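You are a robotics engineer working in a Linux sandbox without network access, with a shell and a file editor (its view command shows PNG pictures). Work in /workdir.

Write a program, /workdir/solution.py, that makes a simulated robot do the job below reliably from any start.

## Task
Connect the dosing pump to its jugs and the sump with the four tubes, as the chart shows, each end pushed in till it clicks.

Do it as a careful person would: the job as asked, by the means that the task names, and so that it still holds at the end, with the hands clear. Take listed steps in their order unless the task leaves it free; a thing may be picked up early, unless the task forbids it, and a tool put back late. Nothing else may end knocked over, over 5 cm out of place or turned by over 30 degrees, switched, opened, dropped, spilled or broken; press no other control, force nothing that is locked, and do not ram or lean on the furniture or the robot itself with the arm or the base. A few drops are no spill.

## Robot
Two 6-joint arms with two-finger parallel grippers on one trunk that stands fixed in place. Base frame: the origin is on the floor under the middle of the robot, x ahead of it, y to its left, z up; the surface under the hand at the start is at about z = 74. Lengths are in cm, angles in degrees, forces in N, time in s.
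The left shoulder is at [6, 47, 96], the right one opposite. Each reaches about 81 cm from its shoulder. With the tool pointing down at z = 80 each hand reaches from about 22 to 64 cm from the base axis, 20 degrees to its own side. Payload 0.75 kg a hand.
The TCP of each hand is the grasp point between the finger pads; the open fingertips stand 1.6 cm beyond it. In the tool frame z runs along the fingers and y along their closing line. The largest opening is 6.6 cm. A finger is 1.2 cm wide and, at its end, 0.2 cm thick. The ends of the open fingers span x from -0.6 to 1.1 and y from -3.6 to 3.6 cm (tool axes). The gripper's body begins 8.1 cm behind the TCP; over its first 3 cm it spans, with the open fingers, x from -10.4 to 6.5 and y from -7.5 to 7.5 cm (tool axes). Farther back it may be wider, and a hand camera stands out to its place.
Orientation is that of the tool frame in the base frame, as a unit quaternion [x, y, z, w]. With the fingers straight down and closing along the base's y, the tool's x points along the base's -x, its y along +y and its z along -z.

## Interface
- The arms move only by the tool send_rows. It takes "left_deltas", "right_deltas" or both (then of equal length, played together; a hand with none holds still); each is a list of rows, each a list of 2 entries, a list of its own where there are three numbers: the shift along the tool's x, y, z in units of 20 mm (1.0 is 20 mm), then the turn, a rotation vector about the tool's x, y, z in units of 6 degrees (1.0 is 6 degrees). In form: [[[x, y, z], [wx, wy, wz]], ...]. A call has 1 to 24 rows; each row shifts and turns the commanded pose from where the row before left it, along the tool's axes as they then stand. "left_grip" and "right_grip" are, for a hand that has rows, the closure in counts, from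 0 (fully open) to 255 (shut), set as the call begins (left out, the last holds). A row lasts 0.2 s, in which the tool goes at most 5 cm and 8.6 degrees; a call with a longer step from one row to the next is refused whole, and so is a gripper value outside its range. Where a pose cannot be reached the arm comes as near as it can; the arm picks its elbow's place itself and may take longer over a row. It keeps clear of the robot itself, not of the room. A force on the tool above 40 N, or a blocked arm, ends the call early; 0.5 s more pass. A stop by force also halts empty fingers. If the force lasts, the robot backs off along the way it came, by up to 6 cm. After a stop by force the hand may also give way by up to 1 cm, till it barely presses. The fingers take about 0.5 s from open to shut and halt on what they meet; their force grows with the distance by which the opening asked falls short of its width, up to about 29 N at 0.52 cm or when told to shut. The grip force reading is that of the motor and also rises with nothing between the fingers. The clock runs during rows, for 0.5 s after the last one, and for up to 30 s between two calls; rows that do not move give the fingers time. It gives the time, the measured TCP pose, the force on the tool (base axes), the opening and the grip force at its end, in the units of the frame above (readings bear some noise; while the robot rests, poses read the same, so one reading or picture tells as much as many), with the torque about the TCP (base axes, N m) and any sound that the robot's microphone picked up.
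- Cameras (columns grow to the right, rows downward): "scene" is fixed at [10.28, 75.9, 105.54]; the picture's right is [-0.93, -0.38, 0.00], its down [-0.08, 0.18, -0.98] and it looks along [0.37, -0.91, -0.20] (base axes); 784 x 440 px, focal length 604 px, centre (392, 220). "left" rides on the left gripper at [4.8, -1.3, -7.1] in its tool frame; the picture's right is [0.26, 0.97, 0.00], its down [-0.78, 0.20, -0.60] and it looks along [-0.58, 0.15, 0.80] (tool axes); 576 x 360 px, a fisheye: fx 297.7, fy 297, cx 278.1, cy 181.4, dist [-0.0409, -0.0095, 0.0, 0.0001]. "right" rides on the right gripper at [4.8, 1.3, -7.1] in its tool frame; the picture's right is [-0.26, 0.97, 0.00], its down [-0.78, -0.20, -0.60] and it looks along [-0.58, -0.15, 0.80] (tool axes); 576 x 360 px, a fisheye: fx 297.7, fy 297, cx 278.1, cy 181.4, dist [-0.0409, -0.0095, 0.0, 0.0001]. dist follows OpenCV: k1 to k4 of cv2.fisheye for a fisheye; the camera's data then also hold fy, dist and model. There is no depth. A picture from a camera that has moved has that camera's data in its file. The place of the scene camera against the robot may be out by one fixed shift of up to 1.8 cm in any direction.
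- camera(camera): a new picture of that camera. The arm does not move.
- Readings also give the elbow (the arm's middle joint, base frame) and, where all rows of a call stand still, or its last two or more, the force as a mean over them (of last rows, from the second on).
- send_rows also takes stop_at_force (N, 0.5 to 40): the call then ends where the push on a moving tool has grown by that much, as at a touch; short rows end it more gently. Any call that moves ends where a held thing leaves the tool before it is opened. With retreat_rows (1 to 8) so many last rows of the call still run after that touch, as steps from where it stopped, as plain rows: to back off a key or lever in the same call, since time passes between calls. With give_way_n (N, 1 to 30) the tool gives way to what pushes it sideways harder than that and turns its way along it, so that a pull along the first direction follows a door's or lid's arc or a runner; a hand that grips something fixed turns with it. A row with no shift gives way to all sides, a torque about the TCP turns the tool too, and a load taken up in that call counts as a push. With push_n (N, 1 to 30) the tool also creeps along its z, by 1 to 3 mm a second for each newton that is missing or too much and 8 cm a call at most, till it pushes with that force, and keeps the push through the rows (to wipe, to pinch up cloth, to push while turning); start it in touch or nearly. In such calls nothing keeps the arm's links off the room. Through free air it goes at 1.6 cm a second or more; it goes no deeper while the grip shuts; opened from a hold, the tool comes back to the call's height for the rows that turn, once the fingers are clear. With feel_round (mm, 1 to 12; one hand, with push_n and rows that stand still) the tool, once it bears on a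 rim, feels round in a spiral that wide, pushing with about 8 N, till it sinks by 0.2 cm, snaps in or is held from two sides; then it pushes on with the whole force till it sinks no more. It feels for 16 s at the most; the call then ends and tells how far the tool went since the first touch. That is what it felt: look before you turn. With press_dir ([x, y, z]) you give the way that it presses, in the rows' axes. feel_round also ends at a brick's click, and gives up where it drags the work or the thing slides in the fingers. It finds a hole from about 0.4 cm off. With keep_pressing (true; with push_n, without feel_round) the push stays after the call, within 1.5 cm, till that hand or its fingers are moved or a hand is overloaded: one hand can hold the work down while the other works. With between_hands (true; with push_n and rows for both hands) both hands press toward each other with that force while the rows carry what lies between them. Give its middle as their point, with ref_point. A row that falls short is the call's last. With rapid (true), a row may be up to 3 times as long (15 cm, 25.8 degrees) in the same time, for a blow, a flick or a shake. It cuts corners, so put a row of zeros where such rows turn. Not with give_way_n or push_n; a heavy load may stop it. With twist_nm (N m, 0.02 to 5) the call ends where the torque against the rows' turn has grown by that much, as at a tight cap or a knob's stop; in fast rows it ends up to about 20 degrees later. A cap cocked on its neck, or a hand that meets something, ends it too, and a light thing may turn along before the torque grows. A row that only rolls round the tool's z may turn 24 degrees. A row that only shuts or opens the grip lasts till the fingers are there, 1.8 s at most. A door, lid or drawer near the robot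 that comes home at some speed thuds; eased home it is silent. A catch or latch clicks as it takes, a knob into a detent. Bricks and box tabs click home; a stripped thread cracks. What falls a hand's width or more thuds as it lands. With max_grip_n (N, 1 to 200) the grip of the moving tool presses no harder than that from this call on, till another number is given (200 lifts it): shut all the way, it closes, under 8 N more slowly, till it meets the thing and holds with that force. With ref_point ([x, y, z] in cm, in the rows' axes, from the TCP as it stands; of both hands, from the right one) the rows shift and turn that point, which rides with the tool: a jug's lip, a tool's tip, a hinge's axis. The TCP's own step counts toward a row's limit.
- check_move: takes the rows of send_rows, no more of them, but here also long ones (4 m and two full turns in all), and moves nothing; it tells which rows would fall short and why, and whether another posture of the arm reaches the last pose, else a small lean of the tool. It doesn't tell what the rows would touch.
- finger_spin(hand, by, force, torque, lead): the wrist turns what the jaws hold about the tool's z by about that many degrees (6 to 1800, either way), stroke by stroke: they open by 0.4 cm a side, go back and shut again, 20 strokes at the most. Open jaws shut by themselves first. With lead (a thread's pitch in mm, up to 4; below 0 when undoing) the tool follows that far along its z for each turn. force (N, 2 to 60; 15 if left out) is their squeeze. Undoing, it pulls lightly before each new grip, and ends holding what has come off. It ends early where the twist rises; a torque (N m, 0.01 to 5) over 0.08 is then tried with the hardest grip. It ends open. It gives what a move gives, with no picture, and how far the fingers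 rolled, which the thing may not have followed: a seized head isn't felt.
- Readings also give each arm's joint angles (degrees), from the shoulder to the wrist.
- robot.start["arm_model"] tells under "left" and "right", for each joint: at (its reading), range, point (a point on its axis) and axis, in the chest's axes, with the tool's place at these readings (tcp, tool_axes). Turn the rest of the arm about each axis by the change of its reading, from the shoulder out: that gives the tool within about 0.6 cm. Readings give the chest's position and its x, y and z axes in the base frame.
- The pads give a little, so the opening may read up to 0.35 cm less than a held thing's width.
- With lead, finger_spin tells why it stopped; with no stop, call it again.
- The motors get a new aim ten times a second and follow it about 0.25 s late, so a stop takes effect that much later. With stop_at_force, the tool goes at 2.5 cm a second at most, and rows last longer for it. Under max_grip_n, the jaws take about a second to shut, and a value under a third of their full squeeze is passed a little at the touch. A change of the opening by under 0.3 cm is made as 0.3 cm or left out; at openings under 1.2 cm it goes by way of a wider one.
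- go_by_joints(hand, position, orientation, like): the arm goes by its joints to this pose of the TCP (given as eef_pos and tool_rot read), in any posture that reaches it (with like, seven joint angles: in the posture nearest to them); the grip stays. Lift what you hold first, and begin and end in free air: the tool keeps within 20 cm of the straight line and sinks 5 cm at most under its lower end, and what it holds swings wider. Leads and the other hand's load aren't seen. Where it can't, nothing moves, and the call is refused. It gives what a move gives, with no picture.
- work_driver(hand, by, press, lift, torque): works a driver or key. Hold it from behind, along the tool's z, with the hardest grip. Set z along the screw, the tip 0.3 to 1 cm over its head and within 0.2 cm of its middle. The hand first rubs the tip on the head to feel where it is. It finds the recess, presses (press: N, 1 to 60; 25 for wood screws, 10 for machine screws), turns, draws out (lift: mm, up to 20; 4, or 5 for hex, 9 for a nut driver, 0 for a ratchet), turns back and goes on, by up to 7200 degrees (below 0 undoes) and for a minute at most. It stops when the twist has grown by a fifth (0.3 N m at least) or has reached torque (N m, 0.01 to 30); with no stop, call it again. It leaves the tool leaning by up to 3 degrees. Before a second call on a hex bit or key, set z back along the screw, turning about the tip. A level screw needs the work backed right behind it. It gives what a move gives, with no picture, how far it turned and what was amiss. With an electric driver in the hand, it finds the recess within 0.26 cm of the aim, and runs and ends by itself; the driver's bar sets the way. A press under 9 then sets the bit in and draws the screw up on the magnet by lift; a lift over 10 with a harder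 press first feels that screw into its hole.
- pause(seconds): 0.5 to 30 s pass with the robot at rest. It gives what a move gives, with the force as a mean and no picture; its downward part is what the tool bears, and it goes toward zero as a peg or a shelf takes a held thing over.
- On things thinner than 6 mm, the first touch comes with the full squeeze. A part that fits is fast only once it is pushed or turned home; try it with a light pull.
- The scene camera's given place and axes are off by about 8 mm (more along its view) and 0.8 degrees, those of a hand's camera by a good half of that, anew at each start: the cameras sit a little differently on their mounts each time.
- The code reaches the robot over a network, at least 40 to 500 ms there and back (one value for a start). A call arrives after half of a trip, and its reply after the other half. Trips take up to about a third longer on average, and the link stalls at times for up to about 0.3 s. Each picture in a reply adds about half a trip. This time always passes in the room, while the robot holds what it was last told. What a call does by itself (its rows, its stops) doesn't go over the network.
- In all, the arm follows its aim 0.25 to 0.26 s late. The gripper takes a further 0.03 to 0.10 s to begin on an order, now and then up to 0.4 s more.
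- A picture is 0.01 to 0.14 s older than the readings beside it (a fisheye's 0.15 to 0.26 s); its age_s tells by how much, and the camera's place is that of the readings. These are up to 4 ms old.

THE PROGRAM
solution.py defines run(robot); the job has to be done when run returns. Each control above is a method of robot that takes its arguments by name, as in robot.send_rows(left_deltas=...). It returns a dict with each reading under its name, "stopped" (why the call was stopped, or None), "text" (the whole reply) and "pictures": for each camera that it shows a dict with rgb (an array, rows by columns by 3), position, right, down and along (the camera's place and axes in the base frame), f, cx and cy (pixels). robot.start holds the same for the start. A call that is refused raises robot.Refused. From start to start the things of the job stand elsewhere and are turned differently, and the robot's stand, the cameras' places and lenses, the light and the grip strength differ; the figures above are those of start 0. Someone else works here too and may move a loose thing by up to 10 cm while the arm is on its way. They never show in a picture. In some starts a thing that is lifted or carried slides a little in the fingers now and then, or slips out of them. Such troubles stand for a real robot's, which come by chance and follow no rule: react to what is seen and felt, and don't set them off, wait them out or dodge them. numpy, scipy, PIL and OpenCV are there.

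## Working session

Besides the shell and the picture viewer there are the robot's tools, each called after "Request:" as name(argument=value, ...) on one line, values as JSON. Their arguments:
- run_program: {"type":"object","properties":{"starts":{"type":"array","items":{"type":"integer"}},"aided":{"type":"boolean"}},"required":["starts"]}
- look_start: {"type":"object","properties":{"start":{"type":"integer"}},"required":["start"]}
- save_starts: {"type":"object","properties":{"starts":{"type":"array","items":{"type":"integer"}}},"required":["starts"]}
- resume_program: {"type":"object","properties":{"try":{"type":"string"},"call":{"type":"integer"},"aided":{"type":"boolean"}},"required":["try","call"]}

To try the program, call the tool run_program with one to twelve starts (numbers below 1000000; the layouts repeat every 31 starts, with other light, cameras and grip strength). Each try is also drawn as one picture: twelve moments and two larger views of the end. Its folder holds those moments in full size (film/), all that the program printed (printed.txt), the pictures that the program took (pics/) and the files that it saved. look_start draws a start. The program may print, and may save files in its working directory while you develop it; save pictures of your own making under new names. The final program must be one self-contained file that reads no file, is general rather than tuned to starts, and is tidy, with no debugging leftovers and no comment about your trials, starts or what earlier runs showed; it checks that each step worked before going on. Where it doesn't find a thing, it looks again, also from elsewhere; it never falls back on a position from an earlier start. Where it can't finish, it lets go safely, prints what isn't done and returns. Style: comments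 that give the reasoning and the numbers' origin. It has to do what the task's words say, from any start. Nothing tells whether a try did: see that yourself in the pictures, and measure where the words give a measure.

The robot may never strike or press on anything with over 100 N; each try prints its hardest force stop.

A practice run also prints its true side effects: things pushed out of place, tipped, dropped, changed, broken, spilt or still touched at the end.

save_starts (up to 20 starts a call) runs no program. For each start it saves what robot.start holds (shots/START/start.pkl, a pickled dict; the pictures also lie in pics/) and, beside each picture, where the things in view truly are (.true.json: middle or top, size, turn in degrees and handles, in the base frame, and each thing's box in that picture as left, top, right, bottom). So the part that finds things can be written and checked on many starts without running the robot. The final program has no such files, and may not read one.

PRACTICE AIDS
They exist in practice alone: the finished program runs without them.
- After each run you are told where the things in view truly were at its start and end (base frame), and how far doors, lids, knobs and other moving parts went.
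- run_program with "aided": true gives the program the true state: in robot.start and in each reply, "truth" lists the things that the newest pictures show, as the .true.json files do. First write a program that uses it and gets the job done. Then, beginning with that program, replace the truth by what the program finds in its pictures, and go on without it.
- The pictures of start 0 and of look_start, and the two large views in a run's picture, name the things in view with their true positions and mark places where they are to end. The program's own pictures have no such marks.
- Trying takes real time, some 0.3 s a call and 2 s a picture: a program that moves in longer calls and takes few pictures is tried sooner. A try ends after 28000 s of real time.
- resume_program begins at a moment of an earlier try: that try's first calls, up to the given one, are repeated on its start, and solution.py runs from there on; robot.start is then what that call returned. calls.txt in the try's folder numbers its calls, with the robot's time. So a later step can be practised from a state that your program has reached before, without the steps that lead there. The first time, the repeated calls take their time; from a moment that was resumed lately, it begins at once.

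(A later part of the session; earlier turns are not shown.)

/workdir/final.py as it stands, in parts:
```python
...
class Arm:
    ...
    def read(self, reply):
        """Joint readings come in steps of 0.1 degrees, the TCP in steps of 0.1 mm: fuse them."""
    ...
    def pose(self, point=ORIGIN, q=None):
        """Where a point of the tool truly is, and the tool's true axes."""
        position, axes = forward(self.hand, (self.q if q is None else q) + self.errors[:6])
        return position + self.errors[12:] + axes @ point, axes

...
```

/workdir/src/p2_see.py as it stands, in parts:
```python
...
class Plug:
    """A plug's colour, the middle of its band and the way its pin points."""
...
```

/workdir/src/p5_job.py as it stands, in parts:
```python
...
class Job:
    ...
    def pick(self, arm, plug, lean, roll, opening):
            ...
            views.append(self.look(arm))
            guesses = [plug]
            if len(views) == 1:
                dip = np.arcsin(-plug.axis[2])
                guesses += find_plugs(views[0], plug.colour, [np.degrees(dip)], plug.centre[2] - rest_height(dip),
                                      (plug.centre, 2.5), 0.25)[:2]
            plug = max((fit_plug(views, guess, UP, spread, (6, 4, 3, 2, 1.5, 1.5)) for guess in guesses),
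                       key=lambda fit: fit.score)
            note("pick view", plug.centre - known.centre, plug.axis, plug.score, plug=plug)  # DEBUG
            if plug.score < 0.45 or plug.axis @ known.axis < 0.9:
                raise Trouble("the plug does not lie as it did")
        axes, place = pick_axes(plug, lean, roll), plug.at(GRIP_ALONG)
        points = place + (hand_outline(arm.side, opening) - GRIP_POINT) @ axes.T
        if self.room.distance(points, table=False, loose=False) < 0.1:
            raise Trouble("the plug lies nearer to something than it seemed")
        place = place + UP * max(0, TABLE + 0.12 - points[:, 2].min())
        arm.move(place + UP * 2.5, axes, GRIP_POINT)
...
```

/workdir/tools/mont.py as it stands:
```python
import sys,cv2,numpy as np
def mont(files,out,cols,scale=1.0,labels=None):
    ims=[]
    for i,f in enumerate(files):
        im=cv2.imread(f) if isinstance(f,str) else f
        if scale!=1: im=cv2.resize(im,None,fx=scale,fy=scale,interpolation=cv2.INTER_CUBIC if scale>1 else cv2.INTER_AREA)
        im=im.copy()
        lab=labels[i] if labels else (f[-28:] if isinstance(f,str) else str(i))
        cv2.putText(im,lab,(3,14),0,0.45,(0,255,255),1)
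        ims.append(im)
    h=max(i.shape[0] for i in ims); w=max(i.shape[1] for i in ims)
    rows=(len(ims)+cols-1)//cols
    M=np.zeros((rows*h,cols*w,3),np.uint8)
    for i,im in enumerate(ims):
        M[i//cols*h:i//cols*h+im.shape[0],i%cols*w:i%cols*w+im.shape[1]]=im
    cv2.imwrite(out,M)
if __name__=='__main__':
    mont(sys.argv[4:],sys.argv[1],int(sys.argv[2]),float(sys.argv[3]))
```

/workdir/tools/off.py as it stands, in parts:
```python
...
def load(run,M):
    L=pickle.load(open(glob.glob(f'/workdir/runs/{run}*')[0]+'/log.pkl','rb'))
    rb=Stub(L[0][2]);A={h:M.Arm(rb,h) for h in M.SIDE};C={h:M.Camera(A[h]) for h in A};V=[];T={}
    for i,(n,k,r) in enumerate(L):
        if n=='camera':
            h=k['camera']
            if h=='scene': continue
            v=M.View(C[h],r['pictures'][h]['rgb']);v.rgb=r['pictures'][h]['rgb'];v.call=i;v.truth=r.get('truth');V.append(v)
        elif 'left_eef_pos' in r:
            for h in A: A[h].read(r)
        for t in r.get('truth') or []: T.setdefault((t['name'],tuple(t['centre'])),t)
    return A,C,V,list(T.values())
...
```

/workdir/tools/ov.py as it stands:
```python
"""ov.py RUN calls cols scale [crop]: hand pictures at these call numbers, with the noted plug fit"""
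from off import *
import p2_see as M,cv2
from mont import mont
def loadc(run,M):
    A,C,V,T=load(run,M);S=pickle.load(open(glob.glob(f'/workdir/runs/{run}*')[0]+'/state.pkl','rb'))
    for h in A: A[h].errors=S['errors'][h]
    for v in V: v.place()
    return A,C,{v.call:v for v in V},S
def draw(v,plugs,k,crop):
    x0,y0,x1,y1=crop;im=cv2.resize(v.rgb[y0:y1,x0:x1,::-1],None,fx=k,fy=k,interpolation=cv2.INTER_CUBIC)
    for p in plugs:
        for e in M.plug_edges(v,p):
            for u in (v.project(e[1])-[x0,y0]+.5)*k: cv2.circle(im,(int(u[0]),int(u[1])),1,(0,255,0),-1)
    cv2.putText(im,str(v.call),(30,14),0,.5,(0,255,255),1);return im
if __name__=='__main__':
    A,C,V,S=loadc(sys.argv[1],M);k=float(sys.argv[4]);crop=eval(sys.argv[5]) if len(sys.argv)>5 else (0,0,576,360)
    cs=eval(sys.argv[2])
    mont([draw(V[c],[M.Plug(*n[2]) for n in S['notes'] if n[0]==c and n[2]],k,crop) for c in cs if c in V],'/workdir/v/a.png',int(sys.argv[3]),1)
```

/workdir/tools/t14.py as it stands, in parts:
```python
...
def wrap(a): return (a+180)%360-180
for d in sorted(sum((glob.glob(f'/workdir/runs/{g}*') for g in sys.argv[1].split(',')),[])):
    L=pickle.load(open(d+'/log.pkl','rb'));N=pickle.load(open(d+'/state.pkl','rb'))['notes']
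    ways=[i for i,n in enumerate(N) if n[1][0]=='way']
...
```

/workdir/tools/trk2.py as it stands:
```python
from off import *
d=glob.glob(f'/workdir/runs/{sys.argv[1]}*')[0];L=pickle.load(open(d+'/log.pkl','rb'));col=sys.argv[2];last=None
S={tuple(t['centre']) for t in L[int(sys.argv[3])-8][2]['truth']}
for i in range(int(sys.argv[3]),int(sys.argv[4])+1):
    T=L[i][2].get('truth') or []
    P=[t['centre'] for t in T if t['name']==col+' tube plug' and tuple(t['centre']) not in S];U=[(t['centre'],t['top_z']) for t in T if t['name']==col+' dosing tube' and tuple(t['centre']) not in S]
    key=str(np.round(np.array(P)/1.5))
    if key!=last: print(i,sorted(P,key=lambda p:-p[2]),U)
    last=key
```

View /workdir/v/a.png

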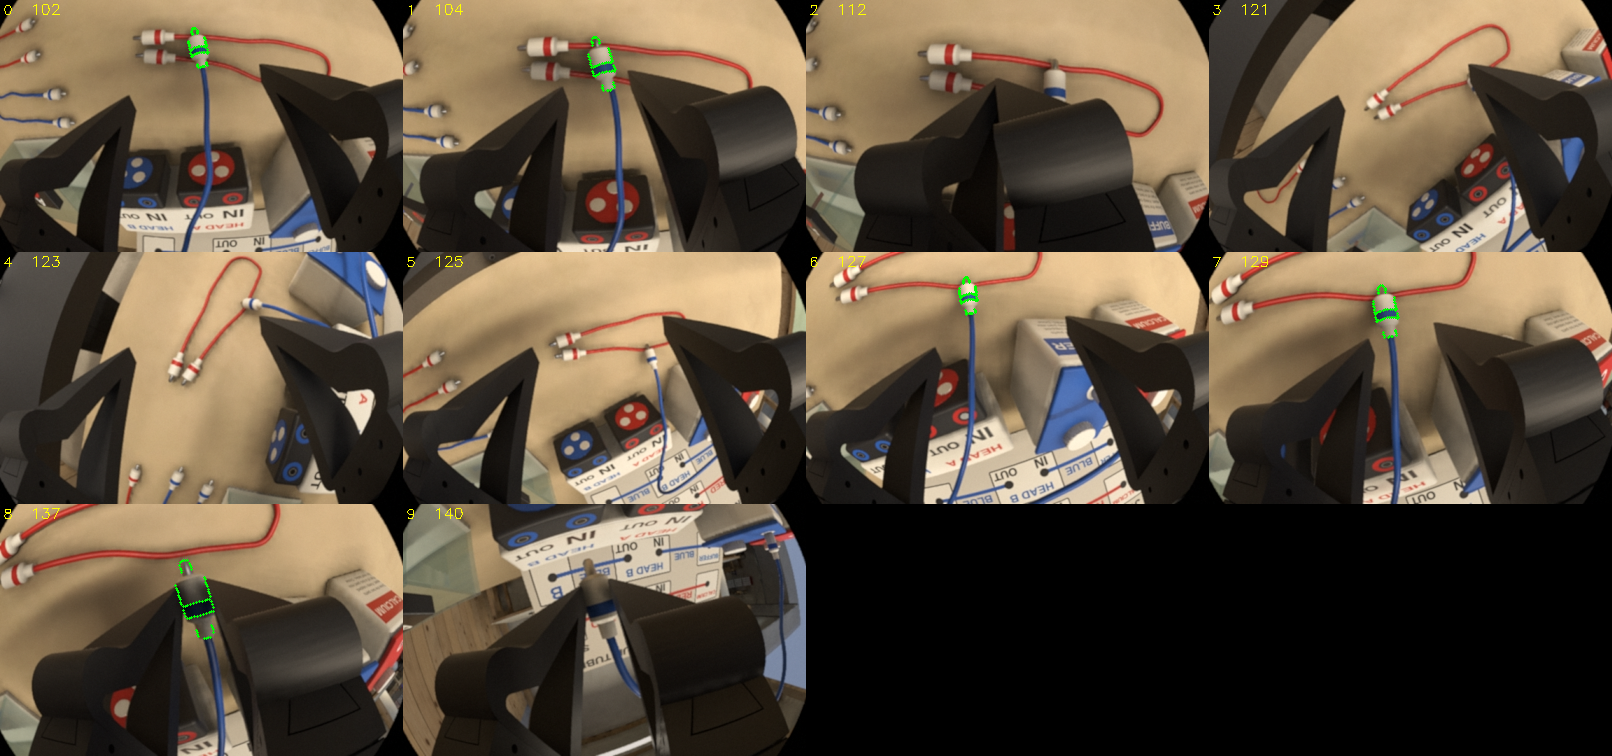

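```bash
cd /workdir/tools; cat > t15.py <<'EOF'
from off import *
def bearing(v): return np.degrees(np.arctan2(v[1],v[0]))
f=lambda v:'('+' '.join(('%.2f'%x).replace('0.','.') for x in v)+')'
for d in sorted(sum((glob.glob(f'/workdir/runs/{g}*') for g in sys.argv[1].split(',')),[])):
    L=pickle.load(open(d+'/log.pkl','rb'));N=pickle.load(open(d+'/state.pkl','rb'))['notes']
    ways=[i for i,n in enumerate(N) if n[1][0]=='way']
    for a,b in zip(ways,ways[1:]+[len(N)]):
        seg=N[a:b];w=seg[0][1];port=w[1];c,ax=w[2][2],w[2][3]
        if ('pump' in port)!=(sys.argv[2]=='p'): continue
        def plug(i):
            P=[np.array(t['centre']) for t in L[i][2].get('truth') or [] if 'plug' in t['name']]
            return min(P,key=lambda p:np.linalg.norm(p-c-.6*ax)) if P else np.zeros(3)*np.nan
        V=[n for n in seg if n[1][0]=='pick view'];C=[n for n in seg if n[1][0]=='closed'];H=[n for n in seg if n[1][0]=='held']
        p0=plug(V[0][0]);s='%s %3d %s h%4.0f dip%2.0f %s'%(d.split('start')[1].rjust(2),V[0][0],w[2][1][0],bearing(ax),-np.degrees(np.arcsin(ax[2])),w[2][4][:2])
        if len(V)>1: s+=' v2'+f(plug(V[1][0])-p0)
        if C: s+=' pre'+f(plug(C[0][0]-1)-p0)+' op%.2f'%C[0][1][1]
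        if H: s+=' dheld'+f(H[0][1][1]-C[0][1][2])+' da%.0f'%(np.degrees(np.arcsin(H[0][1][2][2])-np.arcsin(C[0][1][3][2])))+' s%.2f'%max(H[0][1][3])
        print(s)
EOF
python t15.py 022,023 p
```

```text
 0 166 r h -54 dip29 (33, 35) v2(.00 .00 .00) pre(.70 .20 -.20) op1.31 dheld(-.09 .02 .40) da-8 s0.65
 0 201 l h -60 dip 3 (33, 0) v2(.00 .00 .00)
 0 215 l h -61 dip-2 (30, 0) v2(.00 .00 .00)
 0 229 l h -60 dip 0 (33, 0) v2(.00 .00 .00)
 0 243 l h -61 dip-1 (33, 20) v2(.00 .00 .00) pre(.10 .10 .00) op1.29 dheld(-.13 .05 .20) da-1 s0.62
13 405 l h -88 dip 2 (40, 10) v2(.00 .00 .00)
13 416 l h -89 dip 1 (40, 10) v2(.00 -.10 .00)
13 427 l h -89 dip 3 (40, 10) v2(.00 .00 .00)
13 438 l h -89 dip 2 (40, 10) v2(.00 .00 .00)
13 449 l h -88 dip 1 (40, 10) v2(.00 .00 .00)
13 460 l h -88 dip 2 (40, 10) v2(.00 .00 .00)
13 472 l h -88 dip 2 (40, 10) v2(.00 .00 .00)
14  96 l h 158 dip36 (33, 0) v2(.00 .00 .00) pre(.00 .00 .00) op1.32 dheld(.03 -.00 .06) da1 s0.76
14 201 r h 162 dip36 (40, 0) v2(.00 .00 .00) pre(.00 .00 .00) op1.32 dheld(-.02 .06 .02) da1 s0.76
14 344 r h 180 dip27 (40, 10) v2(.00 .00 .00) pre(.00 .00 .00) op1.29 dheld(-.04 .07 .14) da-1 s0.70Traceback (most recent call last):
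  File "/workdir/tools/t15.py", line 14, in <module>
    p0=plug(V[0][0]);s='%s %3d %s h%4.0f dip%2.0f %s'%(d.split('start')[1].rjust(2),V[0][0],w[2][1][0],bearing(ax),-np.degrees(np.arcsin(ax[2])),w[2][4][:2])
            ~^^^
IndexError: list index out of range
```

```bash
cd /workdir/tools; sed -i 's/^        p0=plug(V/        if not V: continue\n        p0=plug(V/' t15.py; python t15.py 023 p; python t15.py 023 j
```

```text
 0 102 r h-169 dip38 (40, 0) v2(.20 .40 -.20) pre(.70 3.20 -.50) op0.00
 0 127 r h 169 dip43 (40, -20) v2(.00 .00 .00) pre(.10 .00 -.10) op1.29 dheld(-.27 -.01 .61) da-11 s0.54
 0 290 r h 173 dip32 (40, 0) v2(.10 .00 -.10) pre(-2.60 -5.20 -.10) op0.00
 0 313 r h-164 dip29 (33, 20) v2(.00 .00 .00) pre(-.50 .00 .00) op1.34 dheld(.09 -.07 .59) da19 s0.39
 0 336 r h-169 dip28 (33, 20) v2(.00 .00 .00) pre(.00 .30 .00) op1.39 dheld(.01 -.00 .01) da-2 s0.63
 1 100 l h 160 dip45 (40, 0) v2(.00 .00 .00) pre(.00 .00 .00) op1.31 dheld(.08 -.02 .02) da-3 s0.73
 1 182 l h 143 dip32 (40, 0) v2(.00 .00 .00) pre(.00 .00 .00) op1.37 dheld(-.01 -.02 .16) da-0 s0.85
 1 269 l h  88 dip26 (33, -10) v2(.00 .00 .00) pre(.00 .00 .00) op1.31 dheld(.06 .02 -.23) da1 s0.82
13 101 l h 136 dip34 (40, 0) v2(.00 .00 .00) pre(.00 .00 .00) op1.36 dheld(-.05 -.01 .21) da-0 s0.77
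13 183 l h 139 dip37 (33, 0) v2(.00 .00 .00) pre(.00 .00 .00) op1.36 dheld(.05 -.01 -.05) da1 s0.66
13 268 r h 177 dip37 (40, -20) v2(.10 -.80 -.10) pre(.50 -.60 -.10) op0.00
13 292 l h 173 dip34 (33, 10) v2(.00 .00 .00) pre(.00 .00 .00) op1.36 dheld(-.03 -.00 .12) da-0 s0.65
13 383 r h-136 dip31 (33, 0) v2(.00 .00 .00) pre(.00 .00 .00) op1.36 dheld(-.05 .05 .23) da-1 s0.51
14 102 l h 136 dip37 (40, 0) v2(.00 .00 .00) pre(.00 .00 .00) op1.35 dheld(.04 -.05 .04) da3 s0.73
14 194 r h 138 dip23 (40, -10) v2(.00 .00 .00) pre(.00 .00 .00) op1.35 dheld(-.05 .01 .22) da-1 s0.79
14 291 r h  79 dip25 (33, 0) v2(.00 .00 .00) pre(.00 .00 .00) op1.39 dheld(.08 .01 -.02) da-4 s0.79
14 416 r h-138 dip43 (33, 0) v2(.00 .00 .00) pre(.00 .00 .00) op1.32 dheld(-.02 -.01 .18) da0 s0.46
19 103 l h-162 dip35 (40, 0) v2(.10 .00 .00) pre(-.50 .30 .00) op1.33 dheld(.32 -.02 -.09) da2 s0.65
19 183 l h 132 dip32 (40, 0) v2(.00 .00 .00) pre(.00 .00 .00) op1.36 dheld(.04 .01 -.08) da-0 s0.87
19 325 r h-142 dip34 (33, 0) v2(.00 .00 .00) pre(.00 .00 .00) op1.36 dheld(-.01 .01 .09) da0 s0.48
 4 101 l h 147 dip33 (40, 0) v2(.00 .00 .00) pre(.00 .00 .00) op1.39 dheld(-.04 .01 .24) da-2 s0.77
 4 181 l h 141 dip32 (40, 0) v2(.00 .00 .00) pre(.00 .00 .00) op1.39 dheld(-.00 .01 .02) da1 s0.80
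 4 335 r h  88 dip11 (40, 0) v2(.00 .00 .00) pre(.00 .00 .00) op1.39 dheld(-.02 .06 .04) da1 s0.89
 0  54 l h -84 dip-0 (40, 0) v2(.00 .00 .00) pre(.00 .00 .00) op1.39 dheld(-.03 .07 .02) da-1 s0.77
 0 240 r h  91 dip 0 (40, 0) v2(.00 .00 .00) pre(.00 .00 .00) op1.39 dheld(-.08 .01 -.02) da1 s0.76
 0 384 r h  88 dip-0 (40, -10) v2(.00 .00 .00) pre(.00 .00 .00) op1.34 dheld(-.06 .03 .01) da1 s0.86
 1  53 l h-111 dip 0 (40, 0) v2(.00 .00 .00) pre(.00 .00 .00) op1.39 dheld(.01 -.02 -.12) da1 s0.80
 1 136 l h -86 dip 0 (40, 0) v2(.00 .00 .00) pre(.00 .00 .00) op1.39 dheld(-.03 .01 -.00) da-1 s0.86
 1 218 r h  90 dip-0 (40, 0) v2(.00 .00 .00) pre(.00 .00 .00) op1.39 dheld(.04 .01 -.05) da1 s0.87
 1 306 r h  74 dip-0 (40, -10)
 1 316 r h  24 dip-26 (20, -10) v2(.00 .00 .00)
 1 329 r h  11 dip-7 (33, 10) v2(.00 .00 .00) pre(.00 .00 .00) op1.37 dheld(.06 .09 -.11) da-2 s0.68
13  53 l h -87 dip-0 (40, 0) v2(.00 .00 .00) pre(.00 .00 .00) op1.36 dheld(.00 .00 -.02) da-1 s0.80
13 137 l h -83 dip-0 (33, 10) v2(.00 .00 .00) pre(.00 .00 .00) op1.33 dheld(-.05 -.00 .01) da-0 s0.86
13 221 r h  77 dip 0 (40, 0) v2(.00 .00 .00) pre(.00 .00 .00) op1.40 dheld(.05 .05 -.15) da2 s0.73
13 328 r h  92 dip 0 (40, 0)
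13 336 r h  83 dip-4 (40, 0) v2(.00 .00 .00) pre(.10 .00 .00) op1.40 dheld(.06 .05 -.12) da1 s0.77
14  53 l h-104 dip 0 (40, 0) v2(.00 .00 .00) pre(.00 .00 .00) op1.39 dheld(-.02 -.02 .05) da-0 s0.76
14 137 r h-116 dip 0 (-10, 0)
14 147 l h -94 dip 0 (40, 0) v2(.00 .00 .00) pre(.00 .00 .00) op1.39 dheld(-.05 -.06 .09) da1 s0.80
14 230 r h  70 dip 0 (40, 0) v2(.00 .00 .00) pre(.00 .00 .00) op1.39 dheld(.01 .01 -.07) da-0 s0.76
14 366 r h  69 dip 0 (40, 0) v2(.00 .00 .00) pre(.00 .00 .00) op1.39 dheld(.02 -.00 -.15) da-0 s0.79
19  53 l h-101 dip-0 (40, 0) v2(.00 .00 .00) pre(.00 .00 .00) op1.40 dheld(.02 -.03 -.06) da0 s0.85
19 138 l h -72 dip-0 (40, 0) v2(.00 .00 .00) pre(.00 .00 .00) op1.40 dheld(-.07 .00 .07) da-0 s0.79
19 218 r h  78 dip 0 (40, 0) v2(.00 .00 .00) pre(.00 .00 .00) op1.33 dheld(.14 .03 -.29) da-2 s0.80
19 279 r h  77 dip 0 (40, 0) v2(.00 .00 .00) pre(.00 .00 .00) op1.40 dheld(-.07 .02 .03) da0 s0.73
 4  54 l h -80 dip-0 (40, 0) v2(.00 .00 .00) pre(.00 .00 .00) op1.42 dheld(.03 .03 .03) da-0 s0.86
 4 135 l h -75 dip 0 (40, 0) v2(.00 .00 .00) pre(.00 .00 .00) op1.39 dheld(-.00 .03 -.00) da-0 s0.77
 4 219 r h 105 dip 0 (40, 0) v2(.00 .00 .00) pre(.00 .00 .00) op1.39 dheld(-.06 .05 .03) da0 s0.79
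 4 284 r h  68 dip 0 (40, 0) v2(.00 .00 .00) pre(.00 .00 .00) op1.39 dheld(.01 .08 .03) da0 s0.69
```

```bash
cd /workdir/tools; cat > t16.py <<'EOF'
from ov import *
ims=[]
for spec in sys.argv[1].split():
    run,cs=spec.split(':');A,C,V,S=loadc(run,M)
    for c in map(int,cs.split(',')):
        c=min(k for k in V if k>=c)
        crop=eval(sys.argv[4]) if len(sys.argv)>4 else (0,0,576,360)
        ims.append(draw(V[c],[M.Plug(*n[2]) for n in S['notes'] if n[0]==c and n[2]],float(sys.argv[3]),crop))
mont(ims,'/workdir/v/a.png',int(sys.argv[2]),1)
EOF
python t16.py "023_start13:388 023_start14:421 023_start19:330 023_start4:106" 4 2 "(170,60,370,240)"; cp ../v/a.png ../v/b.png; python t16.py "023_start1:306,311,316 023_start13:328,333,336 023_start14:137,142,147" 3 0.85; python notes.py 023_start1 300 330 | cut -c1-200;  python trk2.py 023_start1 blue 300 330; python notes.py 023_start13 325 336 | cut -c1-200
```

```text
## 023_start1
302 way sump B (2.92 right [45.03 -16.72 74.69] [.28 .96 .00] (40 -10 2.30) True)
306 pick view [.65 1.79 .05] [.84 .53 .02] .96 err[-.22 -.71 -.05]
306 P: sump B: the plug does not lie as it did
310 new? ()
312 new? (([46.80 -16.66 74.79] [.97 .22 .08] .92) ([45.69 -14.92 74.74] [.83 .55 .00] .91) ([45.79 -15.53 77.60] [.82 .36 .44] .61))
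312 way sump B (4.11 right [45.79 -15.53 77.60] [.82 .36 .44] (20 -10 3.20) False)
316 pick view [.79 -1.09 -1.82] [.98 .21 .06] .99 err[-.43 -.60 .92]
318 pick view [1.00 -1.12 -2.82] [.97 .21 .14] .65 err[-.23 -.62 -.04]
321 P: sump B: the hand met something on its way down
325 new? ()
327 new? (([46.81 -16.61 74.70] [.98 .18 .12] .87) ([45.64 -14.92 74.65] [.85 .53 .00] .82))
327 way sump B (7.20 right [46.81 -16.61 74.70] [.98 .18 .12] (33 10 2.30) True)
329 pick view [-.01 -.06 .22] [.97 .21 .13] .99 err[-.22 -.65 .10]
## 023_start13
300 closed 1.36 [-.40 -.00 .72] [.84 -.00 .54]
302 held [-.43 -.00 .84] [.85 .00 .53] (.65 .65) err[.28 .42 -.10]
302 insert pump A out left -10
305 hold change .04
305 ring [-.04 .02 .06] .97
307 hold change .08
307 ring [-.11 .03 .06] .98
310 hold change .09
310 ring [-.07 .05 .04] .96
314 at .03 0 [-.01 .04 .03] [.01 -.01 -1.00] <3:.15 5:.29 7:.39 10:.44 13:.51 16:.58 19:-1.08!>
325 way sump B (.13 right [35.18 -2.13 74.69] [-.04 1.00 -.00] (40 0 3.20) True)
328 pick view [.00 .00 .00] [-.04 1.00 -.00] .00 err[-3.24 -.13 -.11]
328 P: sump B: the plug does not lie as it did
## 023_start14
301 held [-.29 .01 .76] [.88 .00 .47] (.79 .79) err[.58 -.12 -.09]
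301 insert pump A out right 0
305 hold change .30
305 ring [.07 .05 -.03] .99
307 hold change .14
307 ring [-.01 .06 -.00] .94
310 hold change .09
310 ring [.08 .05 -.01] .86
314 at .03 0 [.02 -.01 -.04] [-.00 -.00 -1.00] <3:.18 5:.27 7:.27 10:.31 13:.40 16:.40 19:.43 22:.68 25:.99>
323 shoulder 0
## 023_start19
301 hold change .48
301 ring [-.05 -.00 .03] .97
304 hold change .39
304 ring [-.04 -.05 .04] 1.00
308 at .03 0 [.07 .11 -.08] [.00 .00 -1.00] <3:.27 5:.37 7:.42 10:.48 13:.53 16:.60 19:-1.02!>
321 new? ()
323 new? (([36.86 -15.74 75.42] [-.65 -.52 -.56] .86))
323 way pump B out (.76 right [36.86 -15.74 75.42] [-.65 -.52 -.56] (33 0 3.20) True)
325 pick view [-.05 -.04 .34] [-.64 -.52 -.56] .94 err[-.28 .00 .12]
327 pick view [-.05 -.03 .27] [-.64 -.52 -.57] .85 err[-.27 .02 .05]
300 [] []
322 [[52.5, -13.6, 83.2]] [([54.0, -3.4, 93.1], 97.7)]
324 [] [([54.0, -3.4, 93.1], 97.7)]

## 023_start13
325 way sump B (.13 right [35.18 -2.13 74.69] [-.04 1.00 -.00] (40 0 3.20) True)
328 pick view [.00 .00 .00] [-.04 1.00 -.00] .00 err[-3.24 -.13 -.11]
328 P: sump B: the plug does not lie as it did
332 new? ()
334 new? (([40.69 -2.25 74.79] [.12 .99 .06] .92) ([38.54 -1.58 74.73] [.25 .97 .02] .89))
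334 way sump B (3.77 right [40.69 -2.25 74.79] [.12 .99 .06] (40 0 2.30) True)
336 pick view [-2.09 .69 -.06] [.25 .97 .04] .97 err[.35 .42 -.05]
```

View /workdir/v/b.png

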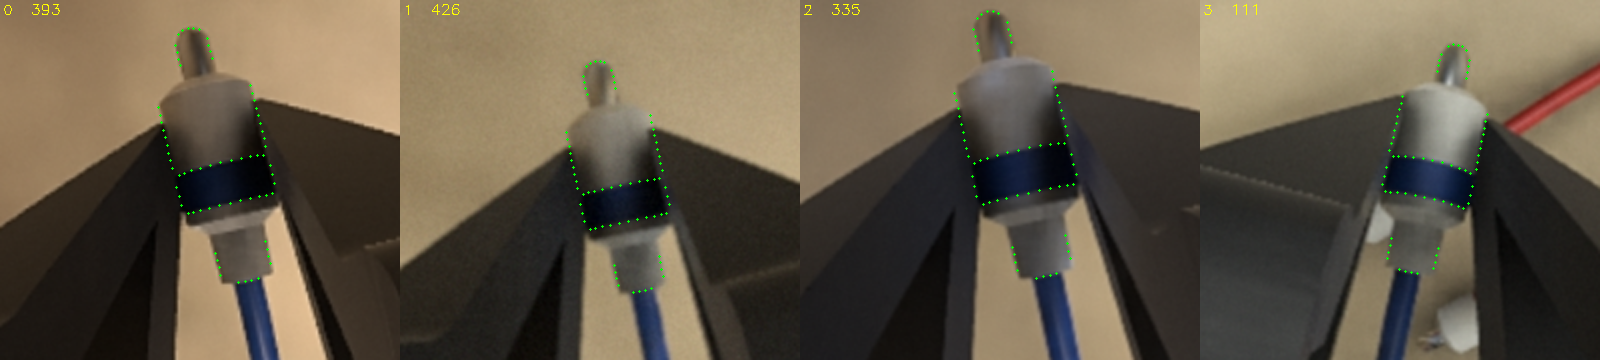

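View /workdir/v/a.png

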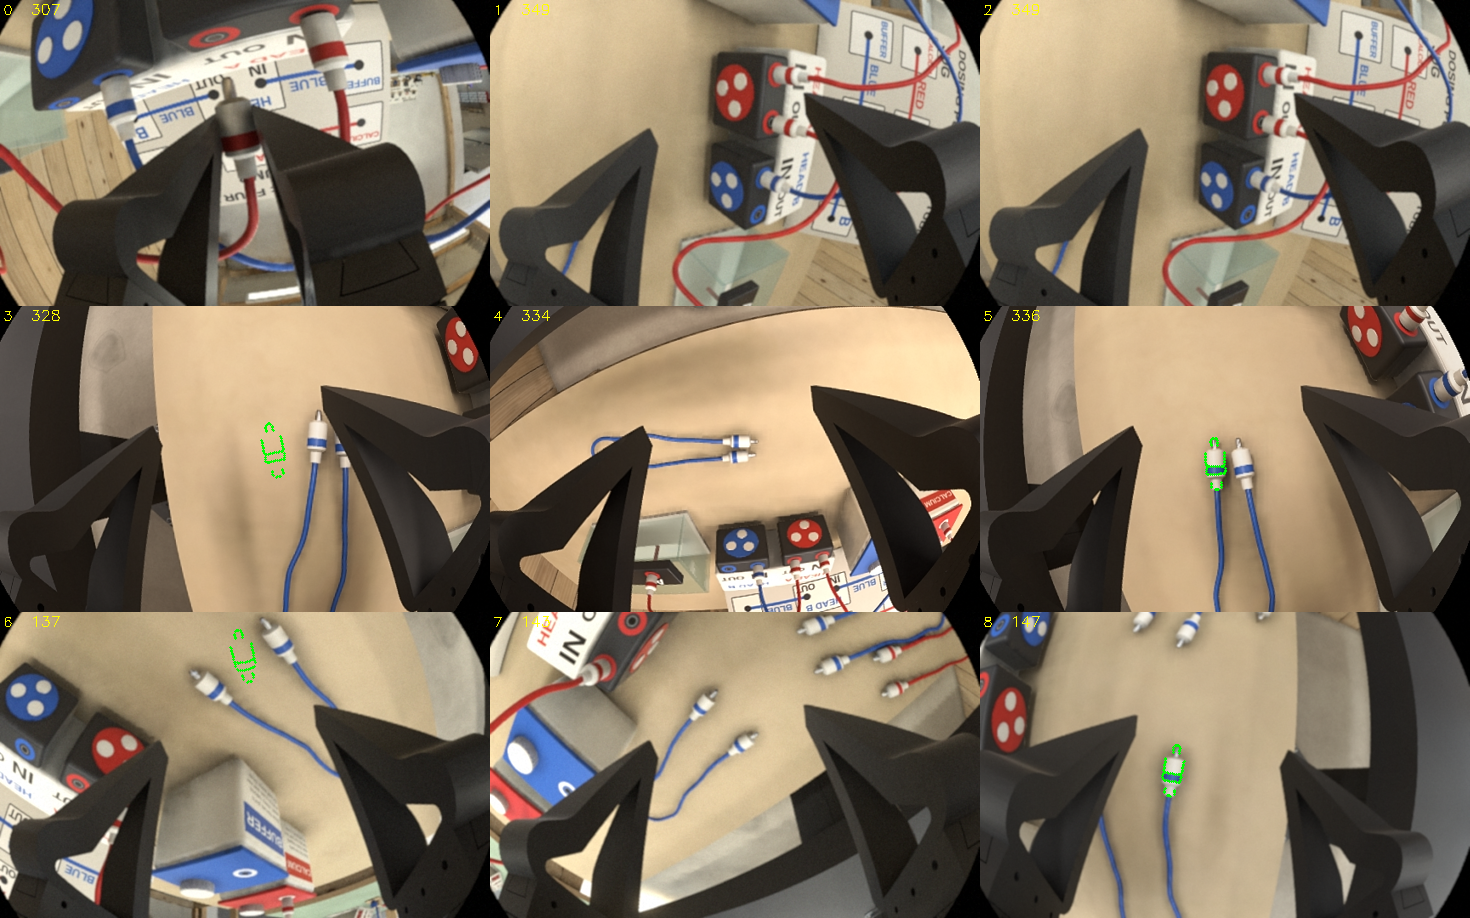

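```bash
cd /workdir/tools; sed -i "s#glob.glob(f'/workdir/runs/{run}\*')\[0\]#sorted(glob.glob(f'/workdir/runs/{run}*'))[0]#" off.py ov.py; sed -i "s#glob.glob(f'/workdir/runs/{sys.argv\[1\]}\*')\[0\]#sorted(glob.glob(f'/workdir/runs/{sys.argv[1]}*'))[0]#" trk2.py
cat > trk3.py <<'EOF'
"""trk3.py RUN hand first last: per call tool pose, opening, force, true plug nearest to the TCP"""
from ov import *
run,h=sys.argv[1:3];A,C,V,S=loadc(run,M);L=pickle.load(open(sorted(glob.glob(f'/workdir/runs/{run}*'))[0]+'/log.pkl','rb'));a=A[h]
G=np.array([.02,0,1.0])
for i in range(int(sys.argv[3]),int(sys.argv[4])+1):
    n,k,r=L[i]
    if n=='camera': print(i,'cam');continue
    a.read(r);p,R=a.pose(G);P=[np.array(t['centre']) for t in r.get('truth') or [] if 'plug' in t['name']]
    c=min(P,key=lambda c:np.linalg.norm(c-p)) if P else None
    print(i,p,'z',R[:,2],'op',r[h+'_grip_width'],'gf',r[h+'_finger_force'],'F',a.force,c,'SNAP' if 'snap' in r['text'] else '',r['stopped'] or '')
EOF
python trk3.py 023_start0 right 411 428; python trk3.py 023_start14 right 314 343;  python trk3.py 023_start0 right 362 380
```

```text
411 [ 46.98 -30.38  86.84] z [-0.14  0.74 -0.66] op 1.31 gf 28.8 F [ 1.4 -0.2  1.7] [ 46.3 -30.2  86.9]  
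412 [ 47.02 -30.34  86.81] z [-0.14  0.74 -0.66] op 1.31 gf 28.9 F [-7.   0.3  0.1] [ 46.3 -30.2  86.8]  
413 [ 47.07 -30.37  86.61] z [-0.14  0.74 -0.66] op 1.31 gf 29.1 F [-6.6  0.7  0.7] [ 46.4 -30.2  86.6]  
414 [ 47.03 -30.44  86.46] z [-0.14  0.74 -0.66] op 1.31 gf 29.6 F [ 0.  -0.8  6.5] [ 46.4 -30.3  86.5]  
415 [ 47.04 -30.43  86.38] z [-0.14  0.74 -0.66] op 1.31 gf 28.8 F [-0.4 -1.4  9.2] [ 46.4 -30.3  86.4]  
416 [ 47.05 -30.43  86.25] z [-0.14  0.74 -0.66] op 1.29 gf 29.0 F [-2.9 -0.5 11.4] [ 46.4 -30.3  86.3]  
417 [ 47.02 -30.43  86.16] z [-0.14  0.74 -0.65] op 1.29 gf 28.8 F [-1.3 -0.4 15.6] [ 46.3 -30.3  86.2]  
418 [ 46.99 -30.42  86.06] z [-0.15  0.74 -0.65] op 1.29 gf 28.4 F [-2.4 -1.  20.2] [ 46.3 -30.3  86.2]  
419 [ 47.01 -30.43  85.81] z [-0.15  0.74 -0.65] op 1.29 gf 29.2 F [ 2.3 -0.5 21.4] [ 46.3 -30.3  86.1]  
420 [ 47.04 -30.44  85.42] z [-0.15  0.74 -0.65] op 1.29 gf 28.9 F [ 4.1  0.1 23.7] [ 46.3 -30.3  85.9]  
421 [ 47.03 -30.43  85.41] z [-0.15  0.74 -0.65] op 1.29 gf 28.6 F [ 1.2  0.5 -0.4] [ 46.4 -30.3  85.9]  
422 [ 47.05 -30.43  85.43] z [-0.15  0.74 -0.65] op 2.4 gf 0.1 F [ 0.8  0.7 -0.8] [ 46.4 -30.3  85.9]  
423 [ 47.01 -30.27  89.09] z [-0.13  0.74 -0.66] op 2.4 gf 0.1 F [ 0.8  0.9 -3.9] [ 46.4 -30.3  85.9]  
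424 [ 46.82 -30.3   88.47] z [-0.12  0.74 -0.66] op 2.4 gf 0.0 F [ 4.4 -0.7  0.8] [ 46.4 -30.3  85.9]  
425 [ 46.82 -30.29  88.47] z [-0.12  0.74 -0.66] op 2.4 gf 0.0 F [-5.8 -1.4  1. ] [ 46.4 -30.3  85.9]  
426 [ 46.92 -30.27  88.56] z [-0.12  0.74 -0.66] op 0.36 gf 29.2 F [-4.5 -0.1  0.5] [ 46.4 -30.3  85.9]  
427 [ 46.92 -30.29  88.55] z [-0.12  0.74 -0.67] op 0.36 gf 29.5 F [ 3.  -0.7 -1.7] [ 46.4 -30.3  85.9]  
428 [ 46.93 -30.29  88.55] z [-0.12  0.74 -0.67] op 0.36 gf 28.8 F [ 3.4  0.  -0.7] [ 46.4 -30.3  85.9]  
314 [52.77 -8.52 84.1 ] z [ 0.88  0.01 -0.47] op 1.39 gf 33.4 F [-6.2 -6.3  4. ] [52.3 -8.4 84. ]  
315 [52.81 -8.5  83.97] z [ 0.89  0.01 -0.46] op 1.39 gf 33.1 F [-5.1 -3.   6.6] [52.3 -8.3 83.9]  
316 [52.82 -8.52 83.88] z [ 0.89  0.   -0.47] op 1.39 gf 33.0 F [-6.2 -4.9 10.7] [52.3 -8.4 83.8]  
317 [52.84 -8.5  83.87] z [ 0.89  0.   -0.46] op 1.39 gf 32.7 F [-4.4 -3.  11.3] [52.3 -8.3 83.8]  
318 [52.84 -8.51 83.83] z [ 0.89  0.   -0.46] op 1.39 gf 33.4 F [-7.2 -6.1 14.9] [52.3 -8.3 83.8]  
319 [52.86 -8.51 83.75] z [ 0.89  0.   -0.46] op 1.39 gf 33.2 F [-4.7 -1.6 18.8] [52.4 -8.3 83.7]  
320 [52.86 -8.52 83.75] z [ 0.89  0.   -0.46] op 1.39 gf 33.0 F [-4.6 -3.3 21.7] [52.4 -8.3 83.7]  
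321 [52.87 -8.53 83.72] z [ 0.89  0.   -0.46] op 1.39 gf 32.7 F [-3.9 -0.8 23.7] [52.4 -8.3 83.7]  
322 [52.84 -8.54 83.46] z [ 0.89  0.   -0.46] op 1.39 gf 33.0 F [-2.7 -0.5 24.2] [52.3 -8.4 83.7]  
323 [52.8  -8.57 83.16] z [ 0.88  0.   -0.47] op 1.32 gf 33.1 F [-2.5  0.5 27.2] [52.2 -8.4 83.6]  
324 [52.83 -8.54 83.15] z [ 0.88  0.   -0.47] op 1.32 gf 32.7 F [-2.1 -0.7 -0.8] [52.3 -8.4 83.6]  
325 [52.83 -8.54 83.16] z [ 0.88  0.   -0.47] op 2.41 gf 0.1 F [-0.2 -0.2  0.5] [52.3 -8.4 83.6]  
326 [52.77 -8.58 86.3 ] z [ 0.88 -0.   -0.47] op 2.41 gf 0.1 F [ 4.7  5.3 -4. ] [52.3 -8.4 83.6]  
327 [52.76 -8.54 86.34] z [ 0.89  0.   -0.46] op 2.41 gf 0.1 F [1.4 1.7 1.9] [52.3 -8.4 83.6]  
328 [52.72 -8.55 86.29] z [ 0.89 -0.   -0.46] op 2.41 gf 0.0 F [-3.3 -5.8  1.1] [52.3 -8.4 83.6]  
329 [52.74 -8.52 86.37] z [ 0.89  0.   -0.46] op 0.66 gf 33.0 F [-4.  -5.6  2.6] [52.3 -8.3 83.6]  
330 [52.66 -8.57 86.07] z [ 0.89  0.   -0.46] op 0.66 gf 33.2 F [-1.1 -3.   5.7] [52.3 -8.3 83.6]  
331 [52.71 -8.56 86.03] z [ 0.89  0.   -0.46] op 0.66 gf 32.9 F [-0.9  0.6 13.3] [52.3 -8.3 83.6]  
332 [52.76 -8.59 86.02] z [ 0.89  0.   -0.46] op 0.66 gf 33.2 F [ 1.2  3.2 18.8] [52.3 -8.4 83.6]  
333 [52.71 -8.67 85.81] z [ 0.89 -0.   -0.46] op 0.66 gf 33.1 F [-1.6  0.4 22.3] [52.2 -8.4 83.6]  
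334 [52.71 -8.68 85.57] z [ 0.89 -0.   -0.46] op 0.69 gf 32.6 F [-2.7 -0.3 27. ] [52.2 -8.4 83.5]  
335 [52.71 -8.68 85.55] z [ 0.89 -0.   -0.46] op 0.69 gf 33.0 F [-4.6 -0.9 33.6] [52.1 -8.4 83.5]  
336 [52.76 -8.65 85.58] z [ 0.89  0.   -0.46] op 0.69 gf 33.3 F [ 1.7  1.8 -0.7] [52.3 -8.4 83.6]  
337 [52.78 -8.64 85.65] z [ 0.89  0.   -0.46] op 2.38 gf 0.1 F [ 1.6  1.7 -1.6] [52.3 -8.4 83.6]  
338 [52.79 -8.47 86.64] z [ 0.88 -0.   -0.47] op 2.38 gf 0.1 F [ 0.3  0.3 -4.5] [52.3 -8.4 83.6]  
339 [52.84 -8.54 86.41] z [ 0.89  0.02 -0.45] op 2.38 gf 0.1 F [-0.1  1.7  3.1] [52.3 -8.4 83.6]  
340 [52.91 -8.57 86.45] z [ 0.89  0.01 -0.46] op 2.38 gf 0.0 F [-4.4 -6.4  1.4] [52.3 -8.4 83.6]  
341 [52.93 -8.52 86.51] z [ 0.89  0.01 -0.45] op 0.36 gf 33.2 F [-2.3 -4.3  3.4] [52.3 -8.3 83.6]  
342 [52.93 -8.52 86.52] z [ 0.89  0.01 -0.45] op 0.36 gf 33.4 F [-0.4 -0.8 -2.7] [52.3 -8.3 83.6]  
343 [52.93 -8.51 86.52] z [ 0.89  0.01 -0.45] op 0.36 gf 33.0 F [-0.2 -0.2 -2.7] [52.3 -8.3 83.6]  
362 [48.47 -2.24 83.75] z [ 0.85 -0.14 -0.51] op 1.39 gf 29.0 F [-3.3 -4.1 14.8] [48.3 -2.6 83.7]  
363 [48.48 -2.23 83.7 ] z [ 0.85 -0.14 -0.51] op 1.39 gf 29.4 F [-4.9 -3.4 17.4] [48.3 -2.6 83.6]  
364 [48.49 -2.23 83.67] z [ 0.85 -0.14 -0.51] op 1.39 gf 29.2 F [-3.3  0.  21.2] [48.3 -2.6 83.6]  
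365 [48.49 -2.24 83.59] z [ 0.85 -0.14 -0.51] op 1.39 gf 28.8 F [-4.3 -3.2 23.5] [48.3 -2.6 83.6]  
366 [48.52 -2.26 83.29] z [ 0.85 -0.14 -0.51] op 1.39 gf 28.8 F [-3.3 -1.2 25. ] [48.3 -2.6 83.5]  
367 [48.47 -2.29 82.83] z [ 0.84 -0.14 -0.52] op 1.39 gf 28.4 F [-0.7  3.9 26.1] [48.2 -2.6 83.5]  
368 [48.49 -2.28 82.85] z [ 0.85 -0.14 -0.51] op 1.39 gf 28.8 F [ 0.1 -0.4  0.9] [48.3 -2.6 83.5]  
369 [48.51 -2.3  82.87] z [ 0.85 -0.14 -0.51] op 2.4 gf 0.1 F [-0.6 -0.9  1.4] [48.3 -2.6 83.5]  
370 [48.47 -2.34 86.33] z [ 0.84 -0.15 -0.52] op 2.4 gf 0.1 F [ 4.2  7.  -3.8] [48.3 -2.6 83.5]  
371 [48.37 -2.38 85.75] z [ 0.85 -0.14 -0.52] op 2.4 gf 0.2 F [3.  4.2 0.9] [48.3 -2.6 83.5]  
372 [48.38 -2.39 85.78] z [ 0.85 -0.14 -0.51] op 2.4 gf 0.0 F [-3.4 -7.4  1.2] [48.3 -2.6 83.5]  
373 [48.38 -2.36 85.85] z [ 0.85 -0.14 -0.51] op 0.71 gf 28.9 F [-4.1 -8.3  1.4] [48.3 -2.7 83.5]  
374 [48.43 -2.29 85.86] z [ 0.85 -0.14 -0.51] op 0.7 gf 28.7 F [-2.3 -4.   8.8] [48.3 -2.6 83.5]  
375 [48.47 -2.31 85.74] z [ 0.85 -0.14 -0.51] op 0.7 gf 28.7 F [-1.9 -1.6 14.5] [48.3 -2.6 83.5]  
376 [48.51 -2.36 85.65] z [ 0.85 -0.14 -0.51] op 0.71 gf 29.3 F [ 2.2  5.  20.6] [48.3 -2.6 83.5]  
377 [48.5  -2.36 85.5 ] z [ 0.85 -0.14 -0.51] op 0.71 gf 28.9 F [-2.4 -0.6 24.4] [48.3 -2.7 83.5]  
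378 [48.41 -2.34 85.16] z [ 0.85 -0.14 -0.51] op 0.71 gf 29.1 F [ 1.5  7.6 29.2] [48.2 -2.6 83.2] SNAP 
379 [48.45 -2.33 85.17] z [ 0.85 -0.14 -0.51] op 0.71 gf 29.8 F [3.5 6.1 0.6] [48.3 -2.6 83.2]  
380 [48.45 -2.34 85.19] z [ 0.85 -0.14 -0.51] op 2.62 gf 0.0 F [ 2.4  4.3 -2.4] [48.3 -2.6 83.2]  
```

```bash
cd /workdir/tools; cat > t17.py <<'EOF'
from off import *
L=pickle.load(open(sorted(glob.glob(f'/workdir/runs/{sys.argv[1]}*'))[0]+'/log.pkl','rb'));c0=np.array(eval(sys.argv[2]))
for i in map(int,sys.argv[3].split(',')):
    for t in L[i][2].get('truth') or []:
        if ('plug' in t['name'] and np.linalg.norm(np.array(t['centre'])-c0)<2.5) or t['name'].endswith('pump'): print(i,{k:v for k,v in t.items() if k not in('box','boxes')})
EOF
python t17.py 023_start14 "(52.3,-8.4,83.6)" 314,318,321,323,324,329,335,336,345; python t16.py "023_start14:301,305,307,310 023_start0:346,350,352,355" 4 1.6 "(150,30,400,260)"
```

```text
314 {'name': 'red tube plug', 'centre': [52.3, -8.4, 84.0], 'size': [1.5, 1.5, 4.2], 'yaw': 42.0, 'tilt': 6, 'foot_top_z': [81.9, 86.2]}
314 {'name': 'twin dosing pump', 'centre': [55.9, -10.7, 78.0], 'size': [19.0, 10.4, 8.0], 'yaw': -85.0, 'tilt': 0, 'foot_top_z': [74.0, 82.0]}
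318 {'name': 'red tube plug', 'centre': [52.3, -8.3, 83.8], 'size': [1.5, 1.5, 4.2], 'yaw': 40.0, 'tilt': 7, 'foot_top_z': [81.6, 85.9]}
318 {'name': 'twin dosing pump', 'centre': [55.9, -10.7, 78.0], 'size': [19.0, 10.4, 8.0], 'yaw': -85.0, 'tilt': 0, 'foot_top_z': [74.0, 82.0]}
321 {'name': 'red tube plug', 'centre': [52.4, -8.3, 83.7], 'size': [1.5, 1.5, 4.2], 'yaw': 40.0, 'tilt': 8, 'foot_top_z': [81.5, 85.9]}
321 {'name': 'twin dosing pump', 'centre': [55.9, -10.7, 78.0], 'size': [19.0, 10.4, 8.0], 'yaw': -85.0, 'tilt': 0, 'foot_top_z': [74.0, 82.0]}
323 {'name': 'red tube plug', 'centre': [52.2, -8.4, 83.6], 'size': [1.5, 1.5, 4.2], 'yaw': 25.0, 'tilt': 6, 'foot_top_z': [81.4, 85.8]}
323 {'name': 'twin dosing pump', 'centre': [55.9, -10.7, 78.0], 'size': [19.0, 10.4, 8.0], 'yaw': -85.0, 'tilt': 0, 'foot_top_z': [74.0, 82.1]}
324 {'name': 'red tube plug', 'centre': [52.3, -8.4, 83.6], 'size': [1.5, 1.5, 4.2], 'yaw': 24.0, 'tilt': 6, 'foot_top_z': [81.4, 85.8]}
324 {'name': 'twin dosing pump', 'centre': [55.9, -10.7, 78.0], 'size': [19.0, 10.4, 8.0], 'yaw': -85.0, 'tilt': 0, 'foot_top_z': [74.0, 82.0]}
329 {'name': 'red tube plug', 'centre': [52.3, -8.3, 83.6], 'size': [1.5, 1.5, 4.2], 'yaw': 24.0, 'tilt': 5, 'foot_top_z': [81.5, 85.7]}
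329 {'name': 'twin dosing pump', 'centre': [55.9, -10.7, 78.0], 'size': [19.0, 10.4, 8.0], 'yaw': -85.0, 'tilt': 0, 'foot_top_z': [74.0, 82.0]}
335 {'name': 'red tube plug', 'centre': [52.1, -8.4, 83.5], 'size': [1.5, 1.5, 4.2], 'yaw': 24.0, 'tilt': 6, 'foot_top_z': [81.4, 85.7]}
335 {'name': 'twin dosing pump', 'centre': [55.9, -10.7, 78.0], 'size': [19.0, 10.4, 8.0], 'yaw': -85.0, 'tilt': 1, 'foot_top_z': [73.9, 82.1]}
336 {'name': 'red tube plug', 'centre': [52.3, -8.4, 83.6], 'size': [1.5, 1.5, 4.2], 'yaw': 24.0, 'tilt': 5, 'foot_top_z': [81.4, 85.7]}
336 {'name': 'twin dosing pump', 'centre': [55.9, -10.7, 78.0], 'size': [19.0, 10.4, 8.0], 'yaw': -85.0, 'tilt': 0, 'foot_top_z': [74.0, 82.0]}
345 {'name': 'red tube plug', 'centre': [52.3, -8.3, 83.6], 'size': [1.5, 1.5, 4.2], 'yaw': 23.0, 'tilt': 4, 'foot_top_z': [81.4, 85.7]}
345 {'name': 'twin dosing pump', 'centre': [55.9, -10.7, 78.0], 'size': [19.0, 10.4, 8.0], 'yaw': -85.0, 'tilt': 0, 'foot_top_z': [74.0, 82.0]}
```

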